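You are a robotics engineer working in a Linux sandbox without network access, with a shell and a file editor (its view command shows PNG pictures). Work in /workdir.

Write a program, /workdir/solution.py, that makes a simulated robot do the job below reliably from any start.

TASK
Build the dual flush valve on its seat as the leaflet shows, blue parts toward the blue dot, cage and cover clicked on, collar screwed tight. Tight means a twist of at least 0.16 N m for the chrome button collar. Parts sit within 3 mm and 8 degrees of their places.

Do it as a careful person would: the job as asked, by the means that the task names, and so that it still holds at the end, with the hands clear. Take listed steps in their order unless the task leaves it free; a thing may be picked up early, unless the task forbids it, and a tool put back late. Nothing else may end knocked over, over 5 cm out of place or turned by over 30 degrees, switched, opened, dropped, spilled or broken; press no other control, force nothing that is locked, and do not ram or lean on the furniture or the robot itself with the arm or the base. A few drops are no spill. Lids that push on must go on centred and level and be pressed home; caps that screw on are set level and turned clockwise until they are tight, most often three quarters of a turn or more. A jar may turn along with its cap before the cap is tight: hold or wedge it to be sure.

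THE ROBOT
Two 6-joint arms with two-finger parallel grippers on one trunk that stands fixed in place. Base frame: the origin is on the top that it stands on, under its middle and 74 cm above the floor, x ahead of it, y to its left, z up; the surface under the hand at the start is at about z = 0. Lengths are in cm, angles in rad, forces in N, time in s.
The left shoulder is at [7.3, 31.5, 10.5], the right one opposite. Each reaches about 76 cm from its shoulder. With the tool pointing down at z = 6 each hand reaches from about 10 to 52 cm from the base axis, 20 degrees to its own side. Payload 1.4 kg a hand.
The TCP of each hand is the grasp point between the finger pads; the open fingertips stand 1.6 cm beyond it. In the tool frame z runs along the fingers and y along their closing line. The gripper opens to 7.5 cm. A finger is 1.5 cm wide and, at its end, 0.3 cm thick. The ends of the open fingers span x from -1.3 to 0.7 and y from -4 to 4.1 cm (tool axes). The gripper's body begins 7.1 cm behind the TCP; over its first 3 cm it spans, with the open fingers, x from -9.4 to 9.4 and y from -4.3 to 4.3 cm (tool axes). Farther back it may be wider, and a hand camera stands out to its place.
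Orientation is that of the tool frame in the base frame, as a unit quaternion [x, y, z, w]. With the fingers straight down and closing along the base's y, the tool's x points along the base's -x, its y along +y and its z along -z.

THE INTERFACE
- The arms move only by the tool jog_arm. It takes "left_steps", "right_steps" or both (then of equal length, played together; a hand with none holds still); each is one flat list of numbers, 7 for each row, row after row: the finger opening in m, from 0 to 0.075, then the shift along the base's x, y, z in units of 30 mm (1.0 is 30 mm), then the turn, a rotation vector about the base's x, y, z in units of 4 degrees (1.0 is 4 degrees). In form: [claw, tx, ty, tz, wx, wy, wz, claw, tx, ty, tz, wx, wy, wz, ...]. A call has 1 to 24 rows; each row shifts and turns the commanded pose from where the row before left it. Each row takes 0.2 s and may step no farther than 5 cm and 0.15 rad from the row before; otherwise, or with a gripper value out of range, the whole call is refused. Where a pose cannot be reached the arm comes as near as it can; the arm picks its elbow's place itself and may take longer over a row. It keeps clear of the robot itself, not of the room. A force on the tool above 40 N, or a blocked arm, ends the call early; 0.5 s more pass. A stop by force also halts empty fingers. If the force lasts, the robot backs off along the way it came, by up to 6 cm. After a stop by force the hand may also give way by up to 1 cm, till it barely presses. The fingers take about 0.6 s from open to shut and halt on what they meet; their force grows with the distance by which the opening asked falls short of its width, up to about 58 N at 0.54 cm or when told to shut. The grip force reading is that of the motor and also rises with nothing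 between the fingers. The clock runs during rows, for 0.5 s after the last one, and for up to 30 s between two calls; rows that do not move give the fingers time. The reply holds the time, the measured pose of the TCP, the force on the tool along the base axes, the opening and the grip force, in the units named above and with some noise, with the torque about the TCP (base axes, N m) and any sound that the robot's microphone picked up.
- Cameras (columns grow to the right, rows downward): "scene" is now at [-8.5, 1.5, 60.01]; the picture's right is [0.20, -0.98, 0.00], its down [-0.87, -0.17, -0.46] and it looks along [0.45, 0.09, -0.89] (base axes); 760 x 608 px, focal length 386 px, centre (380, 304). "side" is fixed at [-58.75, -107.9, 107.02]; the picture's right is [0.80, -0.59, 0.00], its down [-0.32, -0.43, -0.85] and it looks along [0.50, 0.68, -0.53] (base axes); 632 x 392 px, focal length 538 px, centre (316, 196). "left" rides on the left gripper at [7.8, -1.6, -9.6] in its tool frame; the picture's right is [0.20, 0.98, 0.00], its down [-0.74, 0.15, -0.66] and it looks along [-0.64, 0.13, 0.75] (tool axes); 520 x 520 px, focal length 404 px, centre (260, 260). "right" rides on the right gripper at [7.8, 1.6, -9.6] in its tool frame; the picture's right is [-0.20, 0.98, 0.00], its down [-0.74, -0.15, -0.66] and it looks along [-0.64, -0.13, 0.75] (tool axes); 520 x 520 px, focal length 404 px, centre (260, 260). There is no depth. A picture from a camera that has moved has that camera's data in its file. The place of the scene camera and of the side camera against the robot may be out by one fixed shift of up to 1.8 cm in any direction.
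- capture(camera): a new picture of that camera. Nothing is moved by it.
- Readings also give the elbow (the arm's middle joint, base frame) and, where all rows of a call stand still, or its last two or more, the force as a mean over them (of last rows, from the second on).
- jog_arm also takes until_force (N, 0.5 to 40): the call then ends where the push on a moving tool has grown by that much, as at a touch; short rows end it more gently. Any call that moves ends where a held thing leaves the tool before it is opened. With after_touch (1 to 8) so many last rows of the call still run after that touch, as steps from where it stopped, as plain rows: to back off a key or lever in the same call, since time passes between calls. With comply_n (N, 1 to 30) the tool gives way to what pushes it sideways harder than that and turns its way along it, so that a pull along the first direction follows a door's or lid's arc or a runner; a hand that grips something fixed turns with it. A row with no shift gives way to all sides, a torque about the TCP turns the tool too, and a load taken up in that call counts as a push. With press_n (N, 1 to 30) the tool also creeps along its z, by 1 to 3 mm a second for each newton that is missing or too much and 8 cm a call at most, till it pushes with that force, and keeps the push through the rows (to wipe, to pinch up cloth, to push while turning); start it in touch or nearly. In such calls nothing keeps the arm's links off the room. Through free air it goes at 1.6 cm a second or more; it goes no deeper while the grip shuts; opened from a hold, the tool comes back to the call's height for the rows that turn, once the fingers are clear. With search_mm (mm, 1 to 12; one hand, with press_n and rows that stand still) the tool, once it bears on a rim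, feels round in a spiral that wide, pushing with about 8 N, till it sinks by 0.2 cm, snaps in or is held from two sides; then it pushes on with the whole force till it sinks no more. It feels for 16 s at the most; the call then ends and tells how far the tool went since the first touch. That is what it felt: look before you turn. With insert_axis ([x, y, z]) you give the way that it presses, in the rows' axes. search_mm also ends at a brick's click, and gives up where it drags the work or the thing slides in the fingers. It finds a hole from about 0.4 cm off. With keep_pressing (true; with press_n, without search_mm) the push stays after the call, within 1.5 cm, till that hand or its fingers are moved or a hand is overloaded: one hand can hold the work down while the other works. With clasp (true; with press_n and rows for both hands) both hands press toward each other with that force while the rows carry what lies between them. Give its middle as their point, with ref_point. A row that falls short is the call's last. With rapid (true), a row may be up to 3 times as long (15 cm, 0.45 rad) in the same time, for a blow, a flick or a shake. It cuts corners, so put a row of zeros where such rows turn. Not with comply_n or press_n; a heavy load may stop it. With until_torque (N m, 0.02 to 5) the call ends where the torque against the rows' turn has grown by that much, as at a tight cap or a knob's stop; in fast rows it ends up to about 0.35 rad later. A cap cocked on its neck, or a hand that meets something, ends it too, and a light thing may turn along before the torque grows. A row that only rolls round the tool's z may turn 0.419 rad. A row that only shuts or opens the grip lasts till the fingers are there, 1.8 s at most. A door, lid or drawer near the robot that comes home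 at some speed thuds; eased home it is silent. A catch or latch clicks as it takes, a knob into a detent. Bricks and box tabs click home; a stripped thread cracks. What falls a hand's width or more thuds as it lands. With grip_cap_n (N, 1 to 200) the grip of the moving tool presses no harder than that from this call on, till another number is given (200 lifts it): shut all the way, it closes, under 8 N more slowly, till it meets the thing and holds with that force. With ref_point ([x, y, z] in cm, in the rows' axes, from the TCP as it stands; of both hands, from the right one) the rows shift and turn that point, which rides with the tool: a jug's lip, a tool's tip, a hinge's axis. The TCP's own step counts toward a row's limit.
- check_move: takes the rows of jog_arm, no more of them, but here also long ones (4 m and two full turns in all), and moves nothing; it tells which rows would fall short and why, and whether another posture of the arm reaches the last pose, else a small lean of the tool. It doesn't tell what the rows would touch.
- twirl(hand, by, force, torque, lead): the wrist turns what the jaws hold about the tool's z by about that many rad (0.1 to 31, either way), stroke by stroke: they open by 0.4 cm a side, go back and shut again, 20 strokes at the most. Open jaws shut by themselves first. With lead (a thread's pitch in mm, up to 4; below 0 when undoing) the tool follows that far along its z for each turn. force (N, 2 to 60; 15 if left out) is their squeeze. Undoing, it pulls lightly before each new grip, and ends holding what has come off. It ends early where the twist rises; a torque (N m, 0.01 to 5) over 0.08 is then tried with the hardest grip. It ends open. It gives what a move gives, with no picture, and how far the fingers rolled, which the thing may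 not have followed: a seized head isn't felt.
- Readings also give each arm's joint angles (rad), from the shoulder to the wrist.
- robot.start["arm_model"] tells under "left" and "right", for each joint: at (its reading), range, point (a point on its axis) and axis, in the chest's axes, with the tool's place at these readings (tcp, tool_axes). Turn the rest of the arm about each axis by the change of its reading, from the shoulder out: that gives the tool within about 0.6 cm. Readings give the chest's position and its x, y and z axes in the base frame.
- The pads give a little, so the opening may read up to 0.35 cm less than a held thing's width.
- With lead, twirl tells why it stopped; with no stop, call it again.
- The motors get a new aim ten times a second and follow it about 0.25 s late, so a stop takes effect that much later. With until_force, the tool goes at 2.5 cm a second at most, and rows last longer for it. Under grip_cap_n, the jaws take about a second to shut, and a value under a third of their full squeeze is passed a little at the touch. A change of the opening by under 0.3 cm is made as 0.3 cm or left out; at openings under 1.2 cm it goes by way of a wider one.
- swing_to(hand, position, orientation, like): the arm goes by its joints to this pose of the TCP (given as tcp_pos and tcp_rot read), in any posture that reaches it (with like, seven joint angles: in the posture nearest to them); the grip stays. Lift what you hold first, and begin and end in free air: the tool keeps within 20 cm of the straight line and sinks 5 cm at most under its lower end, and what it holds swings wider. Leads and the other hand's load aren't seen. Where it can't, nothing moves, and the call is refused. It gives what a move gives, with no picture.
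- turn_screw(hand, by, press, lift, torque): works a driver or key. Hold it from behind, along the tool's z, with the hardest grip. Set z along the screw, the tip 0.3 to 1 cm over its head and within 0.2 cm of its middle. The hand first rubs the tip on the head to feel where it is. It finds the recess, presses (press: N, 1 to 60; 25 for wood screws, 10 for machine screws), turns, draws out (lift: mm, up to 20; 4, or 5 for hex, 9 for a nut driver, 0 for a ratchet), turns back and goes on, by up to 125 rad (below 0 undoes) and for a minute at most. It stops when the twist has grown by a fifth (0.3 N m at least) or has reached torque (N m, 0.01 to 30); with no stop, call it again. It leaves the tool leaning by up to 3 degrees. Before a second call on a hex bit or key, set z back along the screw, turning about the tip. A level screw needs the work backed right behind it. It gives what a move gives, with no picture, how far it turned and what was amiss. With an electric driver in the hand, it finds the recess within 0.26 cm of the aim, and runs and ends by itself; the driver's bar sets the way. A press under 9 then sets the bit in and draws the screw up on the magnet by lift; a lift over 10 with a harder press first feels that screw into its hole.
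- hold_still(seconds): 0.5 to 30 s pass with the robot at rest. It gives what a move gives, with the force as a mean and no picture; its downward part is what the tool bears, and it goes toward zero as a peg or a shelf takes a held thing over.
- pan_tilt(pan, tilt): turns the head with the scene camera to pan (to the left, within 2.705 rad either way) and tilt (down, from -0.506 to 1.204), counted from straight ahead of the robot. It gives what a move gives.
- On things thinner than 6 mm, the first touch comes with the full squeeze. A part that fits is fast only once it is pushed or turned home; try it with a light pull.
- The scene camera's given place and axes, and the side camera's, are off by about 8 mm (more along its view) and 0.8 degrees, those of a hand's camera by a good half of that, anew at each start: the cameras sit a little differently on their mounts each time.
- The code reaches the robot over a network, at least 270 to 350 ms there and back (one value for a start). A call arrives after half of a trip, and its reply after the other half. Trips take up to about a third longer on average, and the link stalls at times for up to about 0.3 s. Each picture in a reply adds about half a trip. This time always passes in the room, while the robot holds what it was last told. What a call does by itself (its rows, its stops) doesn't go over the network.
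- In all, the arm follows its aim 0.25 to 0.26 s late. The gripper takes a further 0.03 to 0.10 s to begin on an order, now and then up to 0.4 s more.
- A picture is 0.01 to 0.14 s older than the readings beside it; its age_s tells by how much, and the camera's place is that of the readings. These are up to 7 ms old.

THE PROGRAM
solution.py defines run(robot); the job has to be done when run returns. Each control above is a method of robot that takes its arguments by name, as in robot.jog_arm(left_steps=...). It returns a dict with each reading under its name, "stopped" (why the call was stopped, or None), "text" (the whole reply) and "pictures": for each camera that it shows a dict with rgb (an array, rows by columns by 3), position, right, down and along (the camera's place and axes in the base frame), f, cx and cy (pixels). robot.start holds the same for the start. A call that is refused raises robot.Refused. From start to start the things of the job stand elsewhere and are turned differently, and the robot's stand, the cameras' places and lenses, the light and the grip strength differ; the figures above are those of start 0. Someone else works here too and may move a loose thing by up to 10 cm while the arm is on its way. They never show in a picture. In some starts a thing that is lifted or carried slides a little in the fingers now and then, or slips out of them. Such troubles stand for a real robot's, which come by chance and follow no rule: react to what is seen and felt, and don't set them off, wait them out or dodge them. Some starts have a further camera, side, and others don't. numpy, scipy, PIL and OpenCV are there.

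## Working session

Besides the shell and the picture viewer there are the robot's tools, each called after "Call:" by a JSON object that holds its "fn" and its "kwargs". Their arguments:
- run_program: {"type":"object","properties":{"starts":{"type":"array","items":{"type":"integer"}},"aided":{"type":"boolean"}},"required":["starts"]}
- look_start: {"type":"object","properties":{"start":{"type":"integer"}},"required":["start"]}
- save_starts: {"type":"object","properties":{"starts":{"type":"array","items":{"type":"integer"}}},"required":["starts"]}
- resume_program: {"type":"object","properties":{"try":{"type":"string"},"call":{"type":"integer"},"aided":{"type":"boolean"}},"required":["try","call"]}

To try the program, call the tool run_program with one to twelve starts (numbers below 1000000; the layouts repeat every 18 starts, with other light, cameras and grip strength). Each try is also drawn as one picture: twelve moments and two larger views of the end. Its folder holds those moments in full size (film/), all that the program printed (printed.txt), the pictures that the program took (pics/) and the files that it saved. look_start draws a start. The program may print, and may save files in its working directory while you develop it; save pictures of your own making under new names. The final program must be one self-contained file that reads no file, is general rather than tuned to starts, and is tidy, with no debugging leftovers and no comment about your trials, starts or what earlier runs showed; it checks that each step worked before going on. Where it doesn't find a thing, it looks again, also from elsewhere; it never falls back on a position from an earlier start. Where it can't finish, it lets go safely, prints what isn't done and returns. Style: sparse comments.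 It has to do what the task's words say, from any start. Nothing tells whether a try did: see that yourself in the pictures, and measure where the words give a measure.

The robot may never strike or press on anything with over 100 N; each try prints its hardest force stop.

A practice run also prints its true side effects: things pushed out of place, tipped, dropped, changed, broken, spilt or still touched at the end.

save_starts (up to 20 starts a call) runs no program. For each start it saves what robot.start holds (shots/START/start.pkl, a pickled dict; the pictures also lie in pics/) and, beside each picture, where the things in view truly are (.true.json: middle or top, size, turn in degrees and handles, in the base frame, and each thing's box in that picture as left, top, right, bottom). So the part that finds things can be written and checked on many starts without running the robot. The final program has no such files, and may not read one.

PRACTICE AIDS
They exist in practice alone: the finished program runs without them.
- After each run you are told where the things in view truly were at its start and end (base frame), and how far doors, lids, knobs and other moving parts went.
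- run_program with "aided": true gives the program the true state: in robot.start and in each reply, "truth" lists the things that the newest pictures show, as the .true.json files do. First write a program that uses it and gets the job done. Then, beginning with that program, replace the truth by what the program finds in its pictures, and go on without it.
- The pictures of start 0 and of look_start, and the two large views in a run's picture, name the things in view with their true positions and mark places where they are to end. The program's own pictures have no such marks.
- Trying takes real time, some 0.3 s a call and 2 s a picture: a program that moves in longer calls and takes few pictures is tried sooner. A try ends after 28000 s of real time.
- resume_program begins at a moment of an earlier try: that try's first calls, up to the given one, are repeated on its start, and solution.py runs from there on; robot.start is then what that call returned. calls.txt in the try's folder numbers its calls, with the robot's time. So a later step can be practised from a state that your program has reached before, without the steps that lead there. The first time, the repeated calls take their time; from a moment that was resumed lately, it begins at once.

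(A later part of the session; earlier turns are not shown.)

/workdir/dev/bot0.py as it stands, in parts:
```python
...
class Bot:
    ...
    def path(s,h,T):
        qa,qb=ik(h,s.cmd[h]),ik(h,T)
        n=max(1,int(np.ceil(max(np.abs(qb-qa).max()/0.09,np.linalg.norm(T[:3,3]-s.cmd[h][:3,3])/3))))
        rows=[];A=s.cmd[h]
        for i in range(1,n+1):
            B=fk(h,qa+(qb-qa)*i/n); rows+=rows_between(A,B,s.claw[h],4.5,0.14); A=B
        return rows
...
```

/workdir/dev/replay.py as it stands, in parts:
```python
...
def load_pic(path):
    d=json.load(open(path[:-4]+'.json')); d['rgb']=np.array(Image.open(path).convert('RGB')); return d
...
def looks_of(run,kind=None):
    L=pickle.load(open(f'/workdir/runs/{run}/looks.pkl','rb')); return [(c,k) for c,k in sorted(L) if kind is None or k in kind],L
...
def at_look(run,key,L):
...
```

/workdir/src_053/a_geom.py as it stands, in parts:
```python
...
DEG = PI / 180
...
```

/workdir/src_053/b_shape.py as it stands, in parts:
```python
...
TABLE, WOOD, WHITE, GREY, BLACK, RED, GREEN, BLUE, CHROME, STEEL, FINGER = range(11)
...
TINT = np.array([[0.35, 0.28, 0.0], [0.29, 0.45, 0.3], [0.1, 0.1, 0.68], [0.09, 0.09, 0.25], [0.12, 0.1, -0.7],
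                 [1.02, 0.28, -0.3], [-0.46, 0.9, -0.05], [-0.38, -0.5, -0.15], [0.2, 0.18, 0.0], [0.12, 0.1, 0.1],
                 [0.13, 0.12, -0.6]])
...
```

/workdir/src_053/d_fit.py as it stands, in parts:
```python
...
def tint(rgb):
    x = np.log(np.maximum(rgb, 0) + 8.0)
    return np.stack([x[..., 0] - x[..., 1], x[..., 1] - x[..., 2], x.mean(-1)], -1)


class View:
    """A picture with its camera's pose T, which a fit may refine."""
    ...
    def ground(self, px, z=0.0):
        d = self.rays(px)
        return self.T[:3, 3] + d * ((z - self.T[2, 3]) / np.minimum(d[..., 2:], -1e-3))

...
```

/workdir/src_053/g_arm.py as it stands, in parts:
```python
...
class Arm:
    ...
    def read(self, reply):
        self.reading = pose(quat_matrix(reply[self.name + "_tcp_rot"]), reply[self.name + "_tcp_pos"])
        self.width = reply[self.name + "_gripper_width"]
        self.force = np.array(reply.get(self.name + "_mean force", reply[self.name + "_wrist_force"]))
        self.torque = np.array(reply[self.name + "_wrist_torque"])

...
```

```bash
cd /workdir; cat dev/lg.sh; head -c 5000 runs/054_start95/log.txt; echo; grep -n "search\|=====" runs/054_start95/log.txt | sed -n 1,70p | cut -c1-150
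```

```text
#!/bin/bash
# lg.sh run [from call]
grep -v "settle\|\] search" /workdir/runs/$1/log.txt | awk -v c=${2:-0} '{n=$1; gsub(/[][]/,"",n); if (n+0>=c || $1 !~ /^\[/) print}' | sed "s/np.float64//g; s/array//g; s/ M \[[^]]*\]//; s/, 'text': None//" | cut -c1-${3:-230}
[4] search {'low': {'seat': 0.0}}
[6] search {'low': {'seat': 0.0}}
[8] search {'low': {'seat': 0.0}}
[11] search {'low': {}}
[41] calibrated 10 seat [28.12  6.94  1.57] [[-5, 7, -12, 24, 10, 9, 1, -8, -3, 9, -8, 0, 3, 0], [-16, 13, -13, 26, -27, -52, -1, -5, -1, -15, -8, 0, -3, 1]] rms [0.5 0.5 0.2mm 0.2 0.2 0.1deg]
[45] search {'low': {'rod stand': 0.0, 'nest': 0.26, 'lift tube': 0.0, 'cage': 0.0, 'blue float': 0.38, 'cover': 0.0, 'blue push rod': 0.0, 'green push rod': 0.0, 'collar': 0.31, 'blue button': 0.25, 'green button': 0.28}}
[47] search {'low': {'rod stand': 0.0, 'nest': 0.26, 'lift tube': 0.0, 'cage': 0.0, 'blue float': 0.38, 'cover': 0.0, 'blue push rod': 0.0, 'green push rod': 0.0, 'collar': 0.31, 'blue button': 0.25, 'green button': 0.28}}
[49] search {'low': {'rod stand': 0.0, 'nest': 0.26, 'lift tube': 0.0, 'cage': 0.0, 'blue float': 0.38, 'cover': 0.0, 'blue push rod': 0.0, 'green push rod': 0.25, 'collar': 0.31, 'blue button': 0.25, 'green button': 0.28}}
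[52] search {'low': {'rod stand': 0.0, 'nest': 0.38, 'lift tube': 0.34, 'cage': 0.0, 'cover': 0.0, 'blue push rod': 0.0, 'green push rod': 0.25, 'collar': 0.33, 'blue button': 0.43}}
[55] search {'low': {'rod stand': 0.0, 'nest': 0.38, 'lift tube': 0.34, 'cage': 0.0, 'cover': 0.36, 'blue push rod': 0.0, 'green push rod': 0.25, 'collar': 0.33, 'blue button': 0.43}}
[57] search {'low': {'rod stand': 0.0, 'nest': 0.38, 'lift tube': 0.34, 'cage': 0.0, 'cover': 0.36, 'blue push rod': 0.0, 'green push rod': 0.25, 'collar': 0.33, 'blue button': 0.43}}
[61] search {'low': {'rod stand': 0.0, 'nest': 0.38, 'lift tube': 0.34, 'cage': 0.0, 'cover': 0.36, 'blue push rod': 0.0, 'green push rod': 0.25, 'collar': 0.33, 'blue button': 0.43}}
[63] search {'low': {'rod stand': 0.0, 'nest': 0.38, 'lift tube': 0.34, 'cage': 0.0, 'cover': 0.36, 'blue push rod': 0.0, 'green push rod': 0.25, 'collar': 0.33, 'blue button': 0.43}}
[69] search {'low': {'rod stand': 0.0, 'nest': 0.38, 'lift tube': 0.34, 'cage': 0.0, 'cover': 0.36, 'blue push rod': 0.0, 'green push rod': 0.25, 'collar': 0.33, 'blue button': 0.43}}
[71] search {'low': {'rod stand': 0.0, 'nest': 0.38, 'lift tube': 0.34, 'cage': 0.0, 'cover': 0.36, 'blue push rod': 0.0, 'green push rod': 0.25, 'collar': 0.33, 'blue button': 0.43}}
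[72] found {'leaflet': [57.1, 9.0], 'seat': [28.1, 6.9], 'rod stand': None, 'nest': [30.3, 22.0], 'washer': [29.4, -8.2], 'lift tube': [15.5, -1.0], 'cage': None, 'blue float': [40.0, 3.6], 'green float': [4.5, 15.3], 'cover': [28.5, 44.5], 'blue push rod': None, 'green push rod': [31.1, -25.0], 'collar': [40.5, 14.8], 'blue button': [50.5, -12.3], 'green button': [36.7, -2.5]}
[72] ===== washer 276s
[72] plan washer right cost 0.8+1.1 tilt 10 tcp z 2.18 at [29.37 -8.18 -0.  ]  []
[74] inspect washer score 0.81 edges 0.77 179 moved [-1.3 -1.6 -0.4mm 0.0 -0.4 0.0deg] z -0.04
[77]   reach {'crept': array([ 0.,  0., -0.])} [1.0 -0.8 0.2mm -0.1 -0.3 -0.1deg] F [-0.8  0.1  0.6] M [-0.03  0.   -0.03] w 6.99
[78]   gripped {}  F [-1.01 -0.56  0.86] M [-0.04 -0.05 -0.01] w 4.43
[83] held washer own 0.67/148 0.65/44 base 0.66/377 0.68/330 grip [-0.2 -0.0 0.2mm 0.1 -0.1 0.5deg] local [0.0 -0.9 -0.5mm 0.2 -0.0 -0.1deg]
[83]   hover washer [-0.3 1.5 15.6mm 0.2 0.5 0.0deg]
[84]   settle {'q': array([-3.4,  2.8,  1.4,  1.5, -4. , -2.1])} [0.2 -1.3 -1.5mm -0.2 0.3 -0.0deg] F [-0.5 -1.5 -0.1] M [-0.02  0.06  0.02] w 4.43
[85]   settle {'q': array([ 1.6,  2.8,  9.7, -5.1,  2.7, -2.2])} [-0.9 -1.3 -3.6mm -0.5 0.1 0.2deg] F [ 0.6  0.5 -0.1] M [0.01 0.03 0.03] w 4.43
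[86]   settle {'q': array([-0.2,  1.6,  4.4, -4.6, -3.5, -3.6])} [-0.4 0.1 -1.8mm 0.0 0.2 0.2deg] F [ 1.2 -0.3  0.6] M [-0.02  0.03  0.01] w 4.43
[88] held washer own 0.68/150 0.61/45 base 0.69/385 0.67/309 grip [-0.1 0.0 0.1mm 0.3 -0.1 1.5deg] local [-0.2 -0.8 -0.3mm 0.2 -0.0 -0.1deg]
[88]   hover washer [-0.2 -0.2 -1.9mm -0.2 0.3 -0.0deg]
[89]   sink {'rows': 3, 'gone': 0.73} [0.1 -0.4 -7.3mm 0.1 -0.1 -0.0deg] F [0.79 1.32 1.44] M [-0.03  0.06  0.02] w 4.43
[89]   sunk {'height': 0.33, 'release': 0.3, 'askew': 0.0}  F [0.79 1.32 1.44] M [-0.03  0.06  0.02] w 4.43
[94] placed washer own 0.70/172 0.66/56 base 0.69/434 0.67/314
[94]   result washer [-0.7 -0.7 1.6mm -2.1 2.0 0.0deg]
[99]   sink {'rows': 9, 'gone': 0.59} [0.4 1.5 -5.9mm 0.2 -0.1 0.0deg] F [0.98 0.81 3.72] M [-0.08  0.05 -0.01] w 0.0
[99]   tapped {} [-0.0 0.9 -0.7mm 0.0 -0.2 0.2deg] F [0.98 0.81 3.72] M [-0.08  0.05 -0.01] w 0.0
[105] placed washer own 0.72/148 0.56/46 base 0.71/453 0.67/319
[105]   result washer [-0.2 -0.2 0.1mm -0.0 -0.0 0.0deg]
[105] ===== lift tube 323s
[105] plan lift tube left cost 0.1+0.0 tilt 10 tcp z 7.32 at [15.46 -0.98  0.1 ]  []
[109] inspect lift tube score 0.65 edges 0.69 162 moved [-0.6 -3.7 0.4mm -0.6 0.2 0.0deg] z 0.13
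[112]   reach {'crept': array([0., 0., 0.])} [-0.6 -0.4 1.0mm -0.1 0.1 -0.1deg] F [0.4 0.5 1.6] M [0.04 0.02 0.02] w 4.4
[113]   gripped {}  F [0.08 0.49 0.96] M [0.   0.02 0.01] w 2.13
[119] held lift tube own 0.48/164 
1:[4] search {'low': {'seat': 0.0}}
2:[6] search {'low': {'seat': 0.0}}
3:[8] search {'low': {'seat': 0.0}}
4:[11] search {'low': {}}
6:[45] search {'low': {'rod stand': 0.0, 'nest': 0.26, 'lift tube': 0.0, 'cage': 0.0, 'blue float': 0.38, 'cover': 0.0, 'blue push rod': 0.0, 'green p
7:[47] search {'low': {'rod stand': 0.0, 'nest': 0.26, 'lift tube': 0.0, 'cage': 0.0, 'blue float': 0.38, 'cover': 0.0, 'blue push rod': 0.0, 'green p
8:[49] search {'low': {'rod stand': 0.0, 'nest': 0.26, 'lift tube': 0.0, 'cage': 0.0, 'blue float': 0.38, 'cover': 0.0, 'blue push rod': 0.0, 'green p
9:[52] search {'low': {'rod stand': 0.0, 'nest': 0.38, 'lift tube': 0.34, 'cage': 0.0, 'cover': 0.0, 'blue push rod': 0.0, 'green push rod': 0.25, 'co
10:[55] search {'low': {'rod stand': 0.0, 'nest': 0.38, 'lift tube': 0.34, 'cage': 0.0, 'cover': 0.36, 'blue push rod': 0.0, 'green push rod': 0.25, '
11:[57] search {'low': {'rod stand': 0.0, 'nest': 0.38, 'lift tube': 0.34, 'cage': 0.0, 'cover': 0.36, 'blue push rod': 0.0, 'green push rod': 0.25, '
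12:[61] search {'low': {'rod stand': 0.0, 'nest': 0.38, 'lift tube': 0.34, 'cage': 0.0, 'cover': 0.36, 'blue push rod': 0.0, 'green push rod': 0.25, '
13:[63] search {'low': {'rod stand': 0.0, 'nest': 0.38, 'lift tube': 0.34, 'cage': 0.0, 'cover': 0.36, 'blue push rod': 0.0, 'green push rod': 0.25, '
14:[69] search {'low': {'rod stand': 0.0, 'nest': 0.38, 'lift tube': 0.34, 'cage': 0.0, 'cover': 0.36, 'blue push rod': 0.0, 'green push rod': 0.25, '
15:[71] search {'low': {'rod stand': 0.0, 'nest': 0.38, 'lift tube': 0.34, 'cage': 0.0, 'cover': 0.36, 'blue push rod': 0.0, 'green push rod': 0.25, '
17:[72] ===== washer 276s
37:[105] ===== lift tube 323s
59:[136] ===== cage 374s
60:[142] search {'low': {'cage': 0.0}}
61:[144] search {'low': {'cage': 0.0}}
62:[146] search {'low': {'cage': 0.0}}
63:[149] search {'low': {'cage': 0.0}}
64:[152] search {'low': {'cage': 0.0}}
65:[154] search {'low': {'cage': 0.0}}
70:[174] search {'low': {'cage': 0.0}}
71:[176] search {'low': {'cage': 0.0}}
72:[178] search {'low': {'cage': 0.0}}
73:[181] search {'low': {'cage': 0.0}}
74:[184] search {'low': {'cage': 0.0}}
75:[186] search {'low': {'cage': 0.0}}
76:[190] search {'low': {'cage': 0.0}}
77:[192] search {'low': {'cage': 0.0}}
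78:[198] search {'low': {'cage': 0.0}}
79:[200] search {'low': {'cage': 0.0}}
80:[202] search {'low': {'cage': 0.0}}
81:[204] search {'low': {'cage': 0.0}}
82:[206] search {'low': {'cage': 0.0}}
83:[208] search {'low': {'cage': 0.0}}
84:[210] search {'low': {'cage': 0.0}}
85:[214] search {'low': {'cage': 0.0}}
86:[216] search {'low': {'cage': 0.0}}
87:[218] search {'low': {'cage': 0.0}}
88:[223] search {'low': {'cage': 0.0}}
89:[225] search {'low': {'cage': 0.0}}
90:[227] search {'low': {'cage': 0.0}}
91:[229] search {'low': {'cage': 0.0}}
92:[231] search {'low': {'cage': 0.0}}
93:[233] search {'low': {'cage': 0.0}}
94:[235] search {'low': {'cage': 0.0}}
95:[237] search {'low': {'cage': 0.0}}
96:[239] search {'low': {'cage': 0.0}}
97:[241] search {'low': {'cage': 0.0}}
98:[243] search {'low': {'cage': 0.0}}
103:[263] search {'low': {'cage': 0.0}}
104:[265] search {'low': {'cage': 0.0}}
105:[267] search {'low': {'cage': 0.0}}
106:[270] search {'low': {'cage': 0.0}}
107:[273] search {'low': {'cage': 0.0}}
108:[275] search {'low': {'cage': 0.0}}
109:[279] search {'low': {'cage': 0.0}}
110:[281] search {'low': {'cage': 0.0}}
111:[287] search {'low': {'cage': 0.0}}
112:[289] search {'low': {'cage': 0.0}}
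113:[291] search {'low': {'cage': 0.0}}
114:[293] search {'low': {'cage': 0.0}}
115:[295] search {'low': {'cage': 0.0}}
116:[297] search {'low': {'cage': 0.0}}
117:[299] search {'low': {'cage': 0.0}}
118:[303] search {'low': {'cage': 0.0}}
119:[305] search {'low': {'cage': 0.0}}
120:[307] search {'low': {'cage': 0.0}}
```

```bash
cd /workdir; grep -n "search\|=====\|inspect\|found\|TROUBLE\|calibrated" runs/054_start90/log.txt | cut -c1-220 | awk 'NR<=30 || !/search/' | head -120
```

```text
1:[4] search {'low': {}}
2:[35] calibrated 10 seat [28.88 17.74  1.6 ] [[-41, 10, -8, 4, -19, -55, 0, -4, -1, 7, -12, 2, 3, 0], [14, 28, -38, -61, -28, 16, -2, -3, 0, -5, -17, -2, -3, 2]] rms [0.4 0.4 0.3mm 0.1 0.1 0.1deg]
3:[41] search {'low': {'rod stand': 0.51}}
4:[43] search {'low': {'rod stand': 0.51}}
5:[45] search {'low': {'rod stand': 0.51}}
6:[46] found {'leaflet': [59.2, 20.8], 'seat': [28.9, 17.7], 'rod stand': [22.2, -9.9], 'nest': [32.2, 28.4], 'washer': [22.6, 44.5], 'lift tube': [40.9, 24.2], 'cage': [49.1, -24.4], 'blue float': [16.9, 3.0], 'green fl
7:[46] ===== washer 212s
9:[48] inspect washer score 0.74 edges 0.77 156 moved [-19.6 44.7 2.0mm 0.9 -0.0 -0.0deg] z 0.20
11:[50] inspect washer score 0.74 edges 0.74 174 moved [-1.7 1.0 0.4mm -0.1 0.7 0.0deg] z 0.24
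32:[79] ===== lift tube 257s
34:[81] inspect lift tube score 0.71 edges 0.61 167 moved [-10.3 49.4 4.3mm 0.2 -1.0 0.0deg] z 0.43
36:[83] inspect lift tube score 0.73 edges 0.69 165 moved [0.3 2.3 -0.3mm 0.3 0.2 0.0deg] z 0.40
62:[118] ===== cage 317s
64:[121] inspect cage score 0.04 edges 0.05 405 moved [-4.3 -6.5 4.1mm 1.0 -0.4 0.6deg] z 3.98
65:[121] TROUBLE the cage is not where it was seen
66:[129] search {'low': {}}
68:[132] inspect cage score 0.16 edges 0.10 150 moved [364.7 -115.0 9.9mm -0.2 0.5 -4.8deg] z 4.56
69:[132] TROUBLE the cage is not where it was seen
70:[138] search {'low': {'cage': 0.0}}
71:[140] search {'low': {'cage': 0.0}}
72:[142] search {'low': {'cage': 0.0}}
73:[145] search {'low': {'cage': 0.0}}
74:[147] search {'low': {'cage': 0.0}}
75:[149] search {'low': {'cage': 0.0}}
76:[153] search {'low': {'cage': 0.0}}
77:[155] search {'low': {'cage': 0.0}}
78:[161] search {'low': {'cage': 0.0}}
79:[163] search {'low': {'cage': 0.0}}
80:[165] search {'low': {'cage': 0.0}}
81:[167] search {'low': {'cage': 0.0}}
99:[207] TROUBLE the cage was not found
105:[232] inspect cage score 0.21 edges 0.17 26 moved [2277.9 -967.3 1.9mm -0.6 -2.8 -150.9deg] z 3.76
106:[232] TROUBLE the cage is not where it was seen
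109:[241] inspect cage score 0.13 edges 0.08 87 moved [373.5 -111.1 -6.7mm 4.5 -3.9 1.2deg] z 2.91
110:[241] TROUBLE the cage is not where it was seen
140:[316] TROUBLE the cage was not found
146:[334] inspect cage score 0.60 edges 0.81 438 moved [27.1 49.7 4.2mm 1.1 -1.3 2.9deg] z 4.00
148:[336] inspect cage score 0.61 edges 0.83 471 moved [0.4 -0.3 -0.8mm -0.3 0.3 -0.0deg] z 3.92
154:[354] inspect cage score 0.55 edges 0.74 472 moved [-1.9 -3.5 4.8mm 5.5 -3.8 0.3deg] z 4.05
161:[372] inspect cage score 0.41 edges 0.70 418 moved [-1.8 1.0 5.6mm 1.3 0.9 -0.1deg] z 0.56
195:[412] ===== blue float 887s
197:[416] inspect blue float score 0.64 edges 0.62 141 moved [-1.9 34.1 1.0mm -0.5 0.2 -0.0deg] z 0.10
199:[418] inspect blue float score 0.70 edges 0.67 125 moved [0.7 1.5 0.3mm -0.1 0.0 0.0deg] z 0.13
214:[440] ===== green float 920s
216:[444] inspect green float score 0.86 edges 0.84 113 moved [-7.9 35.5 0.6mm -0.1 -0.0 -0.0deg] z 0.06
218:[446] inspect green float score 0.87 edges 0.85 103 moved [-0.3 0.8 -0.3mm 0.3 0.1 -0.0deg] z 0.03
241:[476] ===== cover 967s
243:[479] inspect cover score 0.69 edges 0.74 265 moved [-18.7 55.3 3.0mm 1.8 -0.0 2.7deg] z 0.30
245:[481] inspect cover score 0.68 edges 0.76 353 moved [-0.9 1.3 0.4mm 0.1 0.0 0.2deg] z 0.34
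248:[487] TROUBLE the jaws did not close on the cover
251:[496] inspect cover score 0.65 edges 0.73 273 moved [-27.8 52.6 4.4mm 1.8 -0.6 2.3deg] z 0.44
253:[498] inspect cover score 0.58 edges 0.71 335 moved [-0.9 1.5 0.4mm -0.2 -0.3 0.3deg] z 0.48
274:[525] ===== blue push rod 1034s
276:[529] inspect blue push rod score 0.39 edges 0.49 44 moved [6.4 37.9 -2.7mm -0.4 0.0 0.0deg] z 0.33
278:[531] inspect blue push rod score 0.34 edges 0.40 43 moved [-1.5 -2.5 1.0mm 0.4 0.0 -0.0deg] z 0.42
295:[555] ===== green push rod 1070s
297:[559] inspect green push rod score 0.30 edges 0.42 40 moved [51.5 35.2 2.2mm -3.9 -89.9 0.0deg] z 0.82
298:[559] TROUBLE the green push rod is not where it was seen
301:[568] inspect green push rod score 0.25 edges 0.35 45 moved [11.1 39.6 3.9mm 71.2 54.9 -0.0deg] z 0.99
302:[573] inspect green push rod score 0.33 edges 0.63 23 moved [31.3 26.6 -4.9mm 0.1 -0.1 -81.8deg] z 0.50
304:[575] inspect green push rod score 0.14 edges 0.17 58 moved [-2.4 -2.0 4.8mm 0.7 -0.7 7.2deg] z 0.98
305:[575] TROUBLE the green push rod is not where it was seen
308:[584] inspect green push rod score 0.24 edges 0.34 45 moved [35.4 7.4 2.5mm -72.5 -53.3 0.0deg] z 0.85
309:[589] inspect green push rod score 0.22 edges 0.35 20 moved [-9.0 40.8 -4.9mm -0.1 0.0 -72.4deg] z 0.36
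310:[589] TROUBLE the green push rod is not where it was seen
313:[598] inspect green push rod score 0.25 edges 0.39 46 moved [12.8 39.3 2.7mm 74.4 50.4 -0.0deg] z 0.88
314:[598] TROUBLE the green push rod is not where it was seen
319:[611] inspect green push rod score 0.06 edges 0.07 49 moved [-6.6 -8.6 -3.9mm 2.5 -1.4 -0.0deg] z -0.39
320:[611] TROUBLE the green push rod is not where it was seen
325:[625] inspect green push rod score 0.16 edges 0.12 33 moved [6.1 -92.9 -0.4mm -0.0 -0.0 -0.0deg] z -0.04
326:[625] TROUBLE the green push rod is not where it was seen
336:[655] inspect green push rod score 0.02 edges 0.04 12 moved [7.8 2.9 0.2mm -0.8 2.3 -0.0deg] z 0.02
337:[655] TROUBLE the green push rod is not where it was seen
368:[735] inspect green push rod score 0.01 edges 0.00 38 moved [-11.0 2.3 0.0mm -0.1 -0.9 -0.0deg] z 0.00
369:[735] TROUBLE the green push rod is not where it was seen
```

```bash
cd /workdir; cat dev/sv.py; python3 dev/sv.py 054_start95 45 47 49 4
```

```text
exec(open('/workdir/dev/replay.py').read())
run=sys.argv[1]
ims=[cv2.imread(pic_of(run,int(c)))[:520,:760] for c in sys.argv[2:]]
ims=[cv2.copyMakeBorder(i,0,520-i.shape[0],0,760-i.shape[1],0) for i in ims]
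if len(ims)%2: ims.append(0*ims[0])
cv2.imwrite('/workdir/v/a.jpg',np.vstack([np.hstack(ims[k:k+2]) for k in range(0,len(ims),2)]))
```

View /workdir/v/a.jpg

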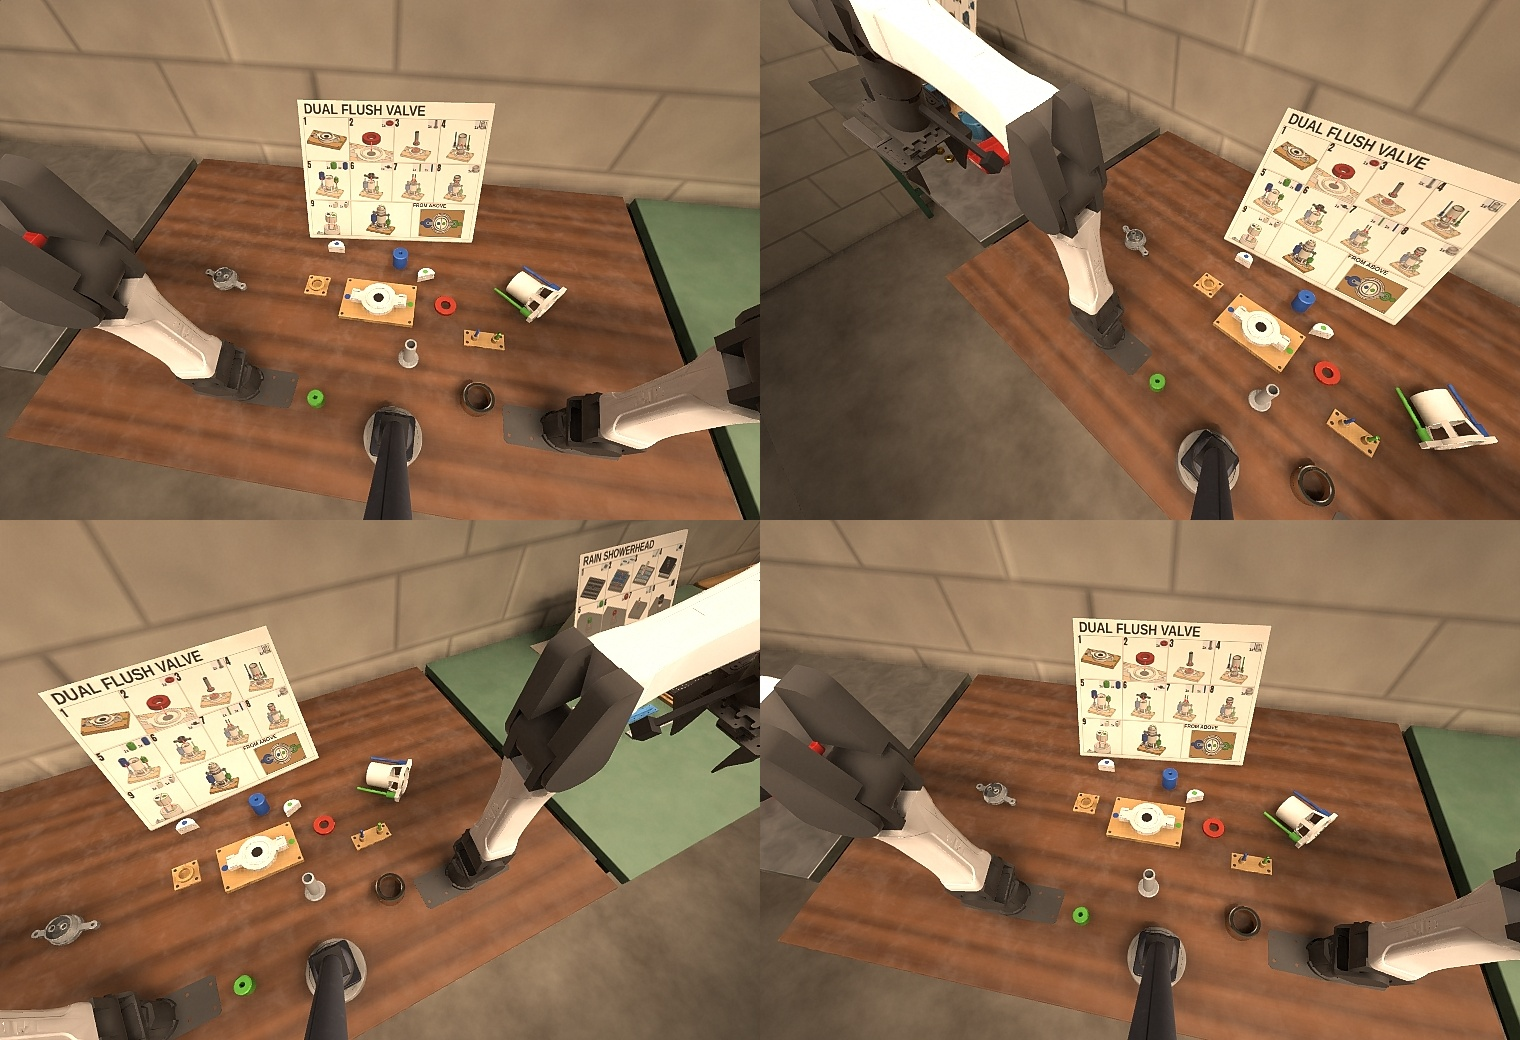

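```bash
cd /workdir; cat > dev/t51.py <<'EOF'
exec(open('/workdir/dev/replay.py').read())
def geo(view):
    px=np.stack(np.meshgrid(*(np.arange(0,n,6) for n in view.size)),-1).reshape(-1,2)
    c=tint(view.smooth[px[:,1],px[:,0]]); g=view.ground(px)
    on=(np.abs(g[:,:2]-(25,0))<(25,40)).all(1)&(c[:,0]>0.15)&(c[:,0]>0.6*c[:,1])
    return np.median(c[on],0)-TINT[TABLE], on.mean()
for d in sorted(glob.glob('/workdir/runs/05[0-9]_*')):
    run=os.path.basename(d)
    try: st=pickle.load(open(d+'/start.pkl','rb'))
    except: continue
    out=[]
    for cam in ('scene','left','right'):
        fs=sorted((f for f in glob.glob(f'{d}/pics/*_{cam}.png') if not os.path.basename(f).startswith('000_')),key=lambda f:int(os.path.basename(f).split('_')[0]))
        if not fs: continue
        v=View(load_pic(fs[0])); b,sh=geo(v)
        out.append(f"{cam[0]} {b.round(2)} d{(v.bias-b).round(2)}")
    print(run,*out)
EOF
python3 dev/t51.py 2>&1 | cut -c1-190
```

```text
050_start49 s [-0.02  0.01  4.4 ] d[ 0.    0.   -0.01] l [-0.04 -0.01  4.46] d[-0.01 -0.01 -0.05] r [-0.    0.02  4.44] d[-0.01 -0.02 -0.11]
050_start50 s [-0.06 -0.02  4.61] d[ 0.  0. -0.] l [-0.06 -0.04  4.48] d[-0.   -0.02 -0.04] r [-0.06 -0.05  4.45] d[ 0.   -0.   -0.01]
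050_start51 s [-0.05  0.02  4.44] d[-0.   -0.   -0.03] l [-0.11 -0.03  4.49] d[-0.   -0.   -0.01] r [-0.07 -0.02  4.51] d[-0. -0. -0.]
050_start52 s [-0.11 -0.06  4.5 ] d[ 0.    0.01 -0.05] l [-0.11 -0.07  4.6 ] d[-0.   -0.   -0.04] r [-0.16 -0.07  4.61] d[ 0.    0.   -0.02]
050_start53 s [-0.05  0.    4.68] d[ 0.    0.   -0.05] l [-0.06  0.01  4.41] d[-0.01 -0.01 -0.09] r [-0.08 -0.01  4.68] d[-0.   -0.   -0.06]
050_start54 s [-0.04  0.05  4.53] d[-0.   -0.    0.04] l [-0.06  0.02  4.65] d[-0.01 -0.01 -0.05] r [-0.08 -0.01  4.62] d[-0. -0. -0.]
050_start56 s [-0.05  0.    4.46] d[-0.   -0.   -0.02] l [-0.09 -0.05  4.64] d[-0.   -0.02 -0.07] r [-0.01  0.04  4.43] d[-0.01 -0.02 -0.09]
050_start57 s [-0.12 -0.09  4.34] d[ 0.    0.   -0.02] l [-0.13 -0.09  4.4 ] d[-0. -0. -0.] r [-0.1  -0.07  4.53] d[ 0.   -0.   -0.01]
050_start58 s [-0.09 -0.07  4.59] d[-0.    0.   -0.01] l [-0.09 -0.09  4.72] d[-0.01 -0.01 -0.06] r [-0.1  -0.06  4.54] d[ 0.  0. -0.]
050_start59 s [-0.09 -0.07  4.6 ] d[-0.   -0.    0.01] l [-0.12 -0.13  4.81] d[-0.   -0.01 -0.03] r [-0.09 -0.1   4.62] d[-0.   -0.   -0.01]
050_start60 s [-0.02  0.02  4.57] d[ 0.  0. -0.] l [-0.02  0.01  4.84] d[-0.01 -0.02 -0.09] r [-0.03  0.    4.75] d[-0.01 -0.01 -0.07]
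050_start61 s [-0.06  0.02  4.64] d[ 0.    0.   -0.01] l [-0.08 -0.01  4.96] d[-0.01 -0.01 -0.04] r [-0.03  0.03  4.63] d[-0.   -0.01 -0.03]
051_start51 l [-0.09 -0.01  4.5 ] d[ 0.01  0.   -0.  ] r [-0.06 -0.    4.47] d[-0.   -0.    0.01]
052_start62 s [-0.07 -0.03  4.77] d[ 0.   -0.   -0.04] l [-0.07 -0.02  4.71] d[-0.01 -0.01 -0.03] r [-0.09 -0.04  4.77] d[-0.   -0.   -0.02]
052_start63 s [-0.06  0.04  4.5 ] d[-0.   -0.   -0.01] l [-0.02  0.04  4.47] d[-0.01 -0.01 -0.02] r [-0.01  0.05  4.54] d[-0. -0.  0.]
052_start64 s [-0.01  0.03  4.34] d[ 0.   -0.   -0.02] l [-0.05  0.01  4.55] d[-0.01 -0.01 -0.05] r [-0.02  0.01  4.48] d[-0.02 -0.01 -0.13]
052_start65 s [-0.07 -0.03  4.75] d[ 0.    0.   -0.02] l [-0.16 -0.07  4.56] d[-0.   -0.    0.01] r [-0.1  -0.03  4.64] d[ 0.    0.   -0.01]
052_start66 s [-0.06  0.04  4.58] d[ 0.   -0.   -0.01] l [-0.05  0.02  4.63] d[-0.01 -0.01 -0.06] r [-0.1   0.02  4.66] d[-0.   -0.    0.01]
052_start67 s [-0.1  -0.05  4.53] d[-0.   -0.   -0.01] l [-0.06 -0.05  4.6 ] d[-0.01 -0.02 -0.06] r [-0.07 -0.05  4.49] d[-0.   -0.   -0.01]
052_start68 s [-0.08 -0.01  4.64] d[ 0.    0.   -0.02] l [-0.05  0.01  4.41] d[-0.01 -0.01 -0.04] r [-0.04  0.01  4.65] d[-0.01 -0.01 -0.03]
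052_start69 s [-0.14 -0.04  4.47] d[-0.   -0.   -0.01] l [-0.04  0.01  4.26] d[-0.01 -0.02 -0.08] r [-0.06 -0.01  4.53] d[-0.   -0.   -0.02]
052_start70 s [-0.08  0.04  4.52] d[-0.   -0.   -0.02] l [-0.05  0.01  4.35] d[-0.01 -0.02 -0.06] r [-0.07  0.01  4.36] d[0. 0. 0.]
052_start71 s [-0.04 -0.01  4.64] d[ 0.    0.   -0.01] l [-0.05 -0.01  4.63] d[-0.01 -0.01 -0.09] r [-0.08 -0.04  4.82] d[-0.   -0.   -0.01]
052_start72 s [-0.12 -0.11  4.64] d[ 0.   -0.   -0.01] l [-0.14 -0.11  4.64] d[-0. -0.  0.] r [-0.09 -0.1   4.66] d[ 0.   -0.01 -0.01]
052_start73 s [-0.03 -0.    4.55] d[-0.    0.   -0.04] l [-0.05 -0.03  4.73] d[-0.   -0.01 -0.14] r [-0.03  0.02  4.48] d[-0.01 -0.02 -0.13]
053_start74 s [-0.03 -0.01  4.52] d[ 0.    0.   -0.08] l [-0.09 -0.04  4.59] d[-0.01 -0.01 -0.03] r [-0.1  -0.05  4.67] d[-0.  0.  0.]
053_start75 s [-0.06 -0.01  4.32] d[ 0.    0.   -0.01] l [-0.08 -0.02  4.15] d[-0.   -0.01 -0.  ] r [-0.1  -0.05  4.68] d[-0. -0. -0.]
053_start76 s [-0.03  0.01  4.52] d[-0.   -0.01  0.02] l [-0.05 -0.01  4.55] d[-0.01 -0.02 -0.1 ] r [-0.03 -0.02  4.66] d[-0.01 -0.03 -0.12]
053_start77 s [-0.04 -0.    4.49] d[-0.   -0.    0.02] l [-0.05 -0.02  4.7 ] d[-0.   -0.01 -0.03] r [0.01 0.03 4.61] d[-0.02 -0.03 -0.05]
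053_start78 s [-0.06 -0.01  4.42] d[-0.   -0.   -0.01] l [-0.06 -0.01  4.5 ] d[ 0.   -0.01 -0.04] r [-0.04 -0.    4.55] d[-0.   -0.01 -0.02]
053_start79 s [-0.03 -0.02  4.31] d[ 0.    0.   -0.01] l [-0.06 -0.02  4.39] d[-0.01 -0.02 -0.04] r [-0.04 -0.01  4.46] d[ 0. -0. -0.]
053_start80 s [-0.08 -0.05  4.04] d[0.   0.   0.01] l [-0.09 -0.06  4.36] d[-0.   -0.   -0.01] r [-0.09 -0.05  4.55] d[ 0.   -0.01 -0.  ]
053_start81 s [-0.08 -0.06  4.43] d[ 0.    0.01 -0.04] l [-0.1  -0.07  4.33] d[-0.   -0.01  0.  ] r [-0.06 -0.04  4.15] d[ 0.   -0.   -0.01]
053_start82 s [-0.09 -0.03  4.72] d[ 0.    0.   -0.03] l [-0.12 -0.07  4.65] d[-0.01 -0.01 -0.02] r [-0.12 -0.01  4.59] d[-0. -0.  0.]
053_start83 s [-0.04 -0.01  4.48] d[-0. -0.  0.] l [-0.02  0.01  4.49] d[-0.03 -0.03 -0.11] r [-0.03  0.02  4.43] d[-0.01 -0.01 -0.1 ]
053_start84 s [-0.11 -0.05  4.48] d[-0.    0.   -0.01] l [-0.12 -0.06  4.52] d[-0. -0.  0.] r [-0.14 -0.06  4.46] d[-0. -0. -0.]
053_start85 s [-0.08 -0.04  4.4 ] d[ 0.    0.   -0.01] l [-0.09 -0.04  4.38] d[-0.01 -0.01 -0.03] r [-0.06 -0.02  4.54] d[-0.   -0.01 -0.01]
054_start86 s [-0.01  0.03  4.46] d[0.   0.   0.02] l [-0.12 -0.05  4.51] d[-0. -0.  0.] r [-0.09 -0.03  4.61] d[-0. -0.  0.]
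054_start87 s [-0.15 -0.06  4.56] d[-0. -0.  0.] l [-0.1  -0.04  4.5 ] d[-0.   -0.    0.01] r [-0.1  -0.06  4.53] d[-0. -0.  0.]
054_start88 s [-0.09 -0.03  4.71] d[ 0.    0.   -0.05] l [-0.08 -0.04  4.59] d[-0.01 -0.01 -0.04] r [-0.08 -0.03  4.67] d[0. 0. 0.]
054_start89 s [-0.03  0.04  4.61] d[ 0.    0.01 -0.01] l [-0.04  0.03  4.72] d[-0.01 -0.01 -0.05] r [0.01 0.08 4.58] d[-0.01 -0.02 -0.08]
054_start90 s [-0.06  0.01  4.51] d[-0.   -0.    0.01] l [-0.07 -0.02  4.51] d[-0.01 -0.   -0.03] r [-0.09 -0.03  4.57] d[-0. -0. -0.]
054_start91 s [-0.11 -0.12  4.6 ] d[ 0.01  0.01 -0.05] l [-0.07 -0.08  4.55] d[-0.01 -0.02 -0.05] r [-0.1  -0.09  4.56] d[ 0.  0. -0.]
054_start92 s [-0.11 -0.03  4.61] d[ 0.    0.   -0.04] l [-0.18 -0.09  4.81] d[-0.   -0.   -0.02] r [-0.14 -0.06  4.79] d[-0.    0.   -0.01]
054_start93 s [-0.    0.02  4.42] d[-0.   -0.01  0.02] l [-0.06 -0.05  4.5 ] d[-0.01 -0.01 -0.05] r [-0.07 -0.05  4.49] d[ 0.   -0.   -0.02]
054_start94 s [0.01 0.02 4.65] d[-0.   -0.01 -0.02] l [-0.08 -0.02  4.74] d[-0.01 -0.01 -0.02] r [-0.03 -0.01  4.71] d[-0.   -0.   -0.01]
054_start95 s [0.07 0.11 4.52] d[-0.22 -0.14  0.1 ] l [-0.03  0.02  4.46] d[-0.   -0.   -0.01] r [0.   0.04 4.47] d[-0.02 -0.02 -0.1 ]
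054_start96 s [0.01 0.07 4.66] d[ 0.01  0.   -0.03] l [0.   0.1  4.43] d[-0.01 -0.01 -0.04] r [-0.06  0.03  4.77] d[ 0.   -0.   -0.04]
054_start97 s [-0.08 -0.02  4.5 ] d[ 0.  0. -0.] l [-0.09 -0.06  4.71] d[-0.   -0.01 -0.06] r [-0.13 -0.04  4.38] d[-0.   -0.   -0.01]
```

```bash
cd /workdir; python3 dev/sv.py 054_start90 41 43 45 4; cat > dev/t52.py <<'EOF'
exec(open('/workdir/dev/replay.py').read())
run='054_start90'; keys,L=looks_of(run,['search','plan'])
for k in keys[:12]:
    job,args=at_look(run,k,L); print(k,None if job.head_error is None else (job.head_error[:3].round(2),(job.head_error[3:]/DEG).round(2)))
EOF
python3 dev/t52.py
```

```text
(0, 'search') None
(39, 'search') (array([0., 0., 0.]), array([0., 0., 0.]))
(46, 'plan') (array([0., 0., 0.]), array([0., 0., 0.]))
(48, 'plan') (array([0., 0., 0.]), array([0., 0., 0.]))
(79, 'plan') (array([0., 0., 0.]), array([0., 0., 0.]))
(81, 'plan') (array([0., 0., 0.]), array([0., 0., 0.]))
(118, 'plan') (array([0., 0., 0.]), array([0., 0., 0.]))
(123, 'search') (array([0., 0., 0.]), array([0., 0., 0.]))
(129, 'plan') (array([0., 0., 0.]), array([0., 0., 0.]))
(134, 'search') (array([0., 0., 0.]), array([0., 0., 0.]))
(222, 'search') (array([0., 0., 0.]), array([0., 0., 0.]))
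(228, 'plan') (array([0., 0., 0.]), array([0., 0., 0.]))
```

View /workdir/v/a.jpg

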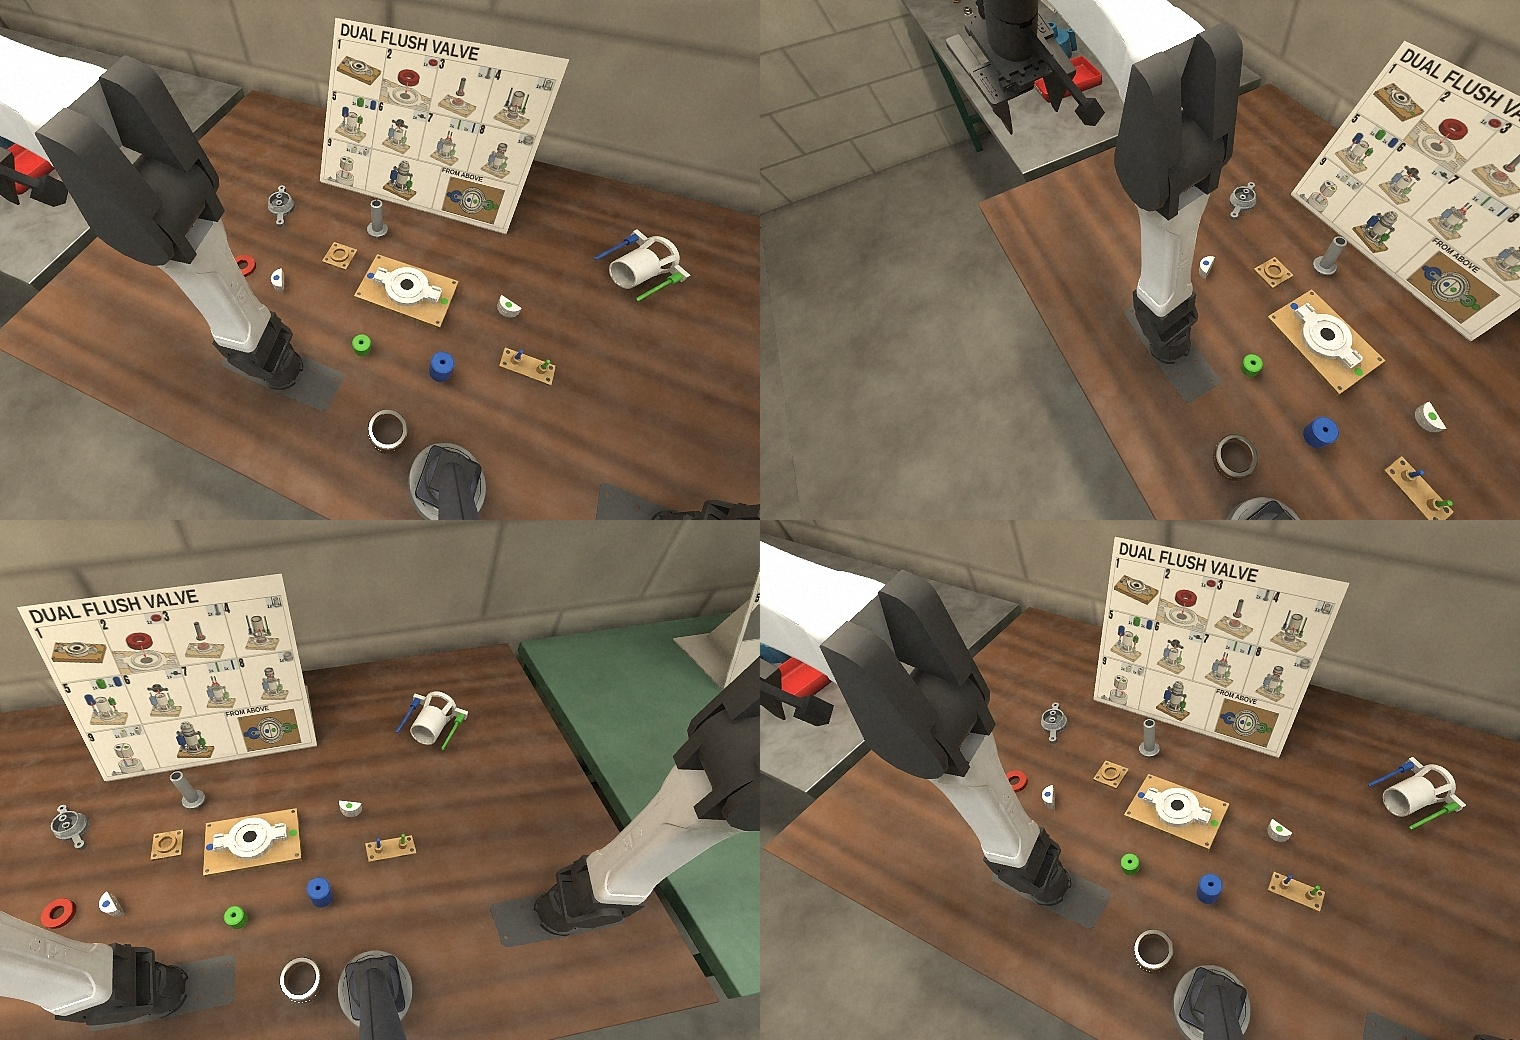

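```bash
cd /workdir; cat > dev/t53.py <<'EOF'
exec(open('/workdir/dev/replay.py').read())
# head errors over the runs, and how the first head view after calibration fits
for d in sorted(glob.glob('/workdir/runs/05[0-9]_*')):
    run=os.path.basename(d)
    try: keys,L=looks_of(run,['plan'])
    except: continue
    if not keys or keys[0][0]>120: continue
    s,_=pickle.loads(L[keys[0]]); h=s['head_error']
    print(run,h[:3].round(1),(h[3:]/DEG).round(1),s['things']['seat']['T'][:2,3].round(1))
EOF
python3 dev/t53.py
```

```text
050_start49 [ 1.3  0.3 -0.1] [-0.7  0.2  1.5] [34.9  2.4]
050_start50 [-1.   0.6  0. ] [ 0.8  0.6 -1.4] [33.8 11. ]
050_start51 [-0.7  0.3  0.3] [-0.3  0.   0.6] [27.7  7.1]
050_start52 [-0.9 -1.4 -1.5] [ 0.1  0.3 -1.3] [32.1 -9. ]
050_start53 [-0.1 -0.2  2.2] [ 0.2  0.1 -0.7] [35.1 21.2]
050_start54 [0.3 0.6 1.3] [-0.8  0.3  1.5] [28.9 17.8]
050_start56 [-2.   0.8  0.5] [0.1 0.4 1.1] [33.6 -2.4]
050_start57 [-1.8 -0.9  0.6] [-0.1  0.  -0.8] [32.6 -8.5]
050_start58 [-1.9 -0.1 -0.3] [-0.1  0.2  0.2] [27.8  7.1]
050_start59 [-0.   0.6  0.8] [ 0.4 -0.3  0.2] [28.   6.9]
050_start60 [ 1.1  0.  -0.3] [ 0.   0.3 -1. ] [32.7 21.8]
050_start61 [0.7 0.2 0.8] [-0.1 -0.6  0.3] [34.1  1.6]
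052_start62 [-0.7  0.4  1.2] [ 0.2  0.2 -0.3] [33.9 11.8]
052_start63 [0.6 0.2 0.4] [-0.3 -0.5  1.8] [33.5 -7.1]
052_start64 [-0.4  0.5  1.3] [-0.1 -0.3  1. ] [34.2  2.1]
052_start65 [ 1.5 -1.1 -0.8] [-0.1  0.6  0.3] [ 34.9 -28.2]
052_start66 [ 0.2 -1.3 -0.8] [-1.   0.1  0.8] [32.7  2. ]
052_start67 [ 2.   0.2 -0.5] [-0.5 -0.2  1. ] [34.8  2.4]
052_start68 [ 0.5 -0.  -0.5] [ 0.4  0.4 -1.8] [33.9 11. ]
052_start69 [-0.5 -0.2  0.5] [-0.5 -0.1  0.3] [27.6  7. ]
052_start70 [-1.6 -0.1  1.5] [ 0.2 -0.3 -0.8] [32.2 -8.9]
052_start71 [ 1.4 -0.2  1.2] [ 0.2 -0.2 -0.5] [35.  21.3]
052_start72 [-0.8  0.9  1.8] [-0.4  0.2  1.7] [28.9 17.7]
052_start73 [ 0.6 -0.4 -0.6] [-0.   0.1  0.3] [33.6 -7.8]
053_start74 [ 1.1 -0.  -0.7] [-1.  -0.1  1.8] [33.7 -2.5]
053_start75 [-1.5  0.8  1. ] [ 0.7  0.6 -0.4] [32.5 -8.5]
053_start76 [ 0.1 -1.3  0.7] [-0.6 -0.2 -0.3] [27.8  7.1]
053_start77 [-1.   1.4  0.2] [0.5 0.3 0.3] [28.1  6.9]
053_start78 [-0.1 -0.3  0.4] [-0.5  0.3  0.1] [32.8 21.9]
053_start79 [1.  0.2 0.3] [-0.2 -0.   0.1] [34.   1.6]
053_start80 [-0.7 -0.3  1. ] [-0.9  0.6  0.3] [33.9 11.9]
053_start81 [-1.1 -0.1  1.2] [-0.5 -0.   2. ] [33.4 -7.2]
053_start82 [ 0.8 -0.3  0.7] [-0.1 -0.3  0.1] [34.2  2.1]
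053_start83 [ 2.  -0.8 -0.8] [0.2 0.1 0.7] [ 34.9 -28.2]
053_start84 [0.6 0.4 0.2] [-0.1 -0.5  0.4] [32.6  2. ]
053_start85 [ 1.1  0.  -0.3] [-0.6  0.2  1.3] [34.9  2.4]
054_start86 [-0.1  0.1  0.9] [ 0.3 -0.1 -1.2] [33.8 11. ]
054_start87 [-0.   1.7 -0.3] [ 0.2 -0.1  1. ] [27.5  7. ]
054_start88 [-0.1 -0.9 -0.9] [-0.1  0.5 -0.9] [32.2 -9. ]
054_start89 [ 0.3 -0.6  0.5] [-0.3  0.3 -1.2] [34.9 21.1]
054_start90 [0. 0. 0.] [0. 0. 0.] [28.9 17.7]
054_start91 [-0.8  0.7  0.2] [-0.2  0.2  0.9] [33.6 -7.7]
054_start92 [-0.1  0.3 -0.1] [-0.2  0.5  1.5] [33.7 -2.4]
054_start93 [-1.2 -0.7  0.7] [-0.2 -0.1 -0.2] [32.6 -8.5]
054_start94 [ 0.2 -0.9 -0.5] [ 0.1  0.6 -0.6] [27.8  7.1]
054_start95 [-0.4 -0.8  0.9] [ 0.  -0.1 -0.9] [28.1  6.9]
054_start96 [-1.1  0.2  0.4] [ 0.1  0.4 -0.2] [32.9 21.9]
054_start97 [-1.3 -0.6 -0.9] [-0.   0.7 -0.5] [33.9  1.6]
```

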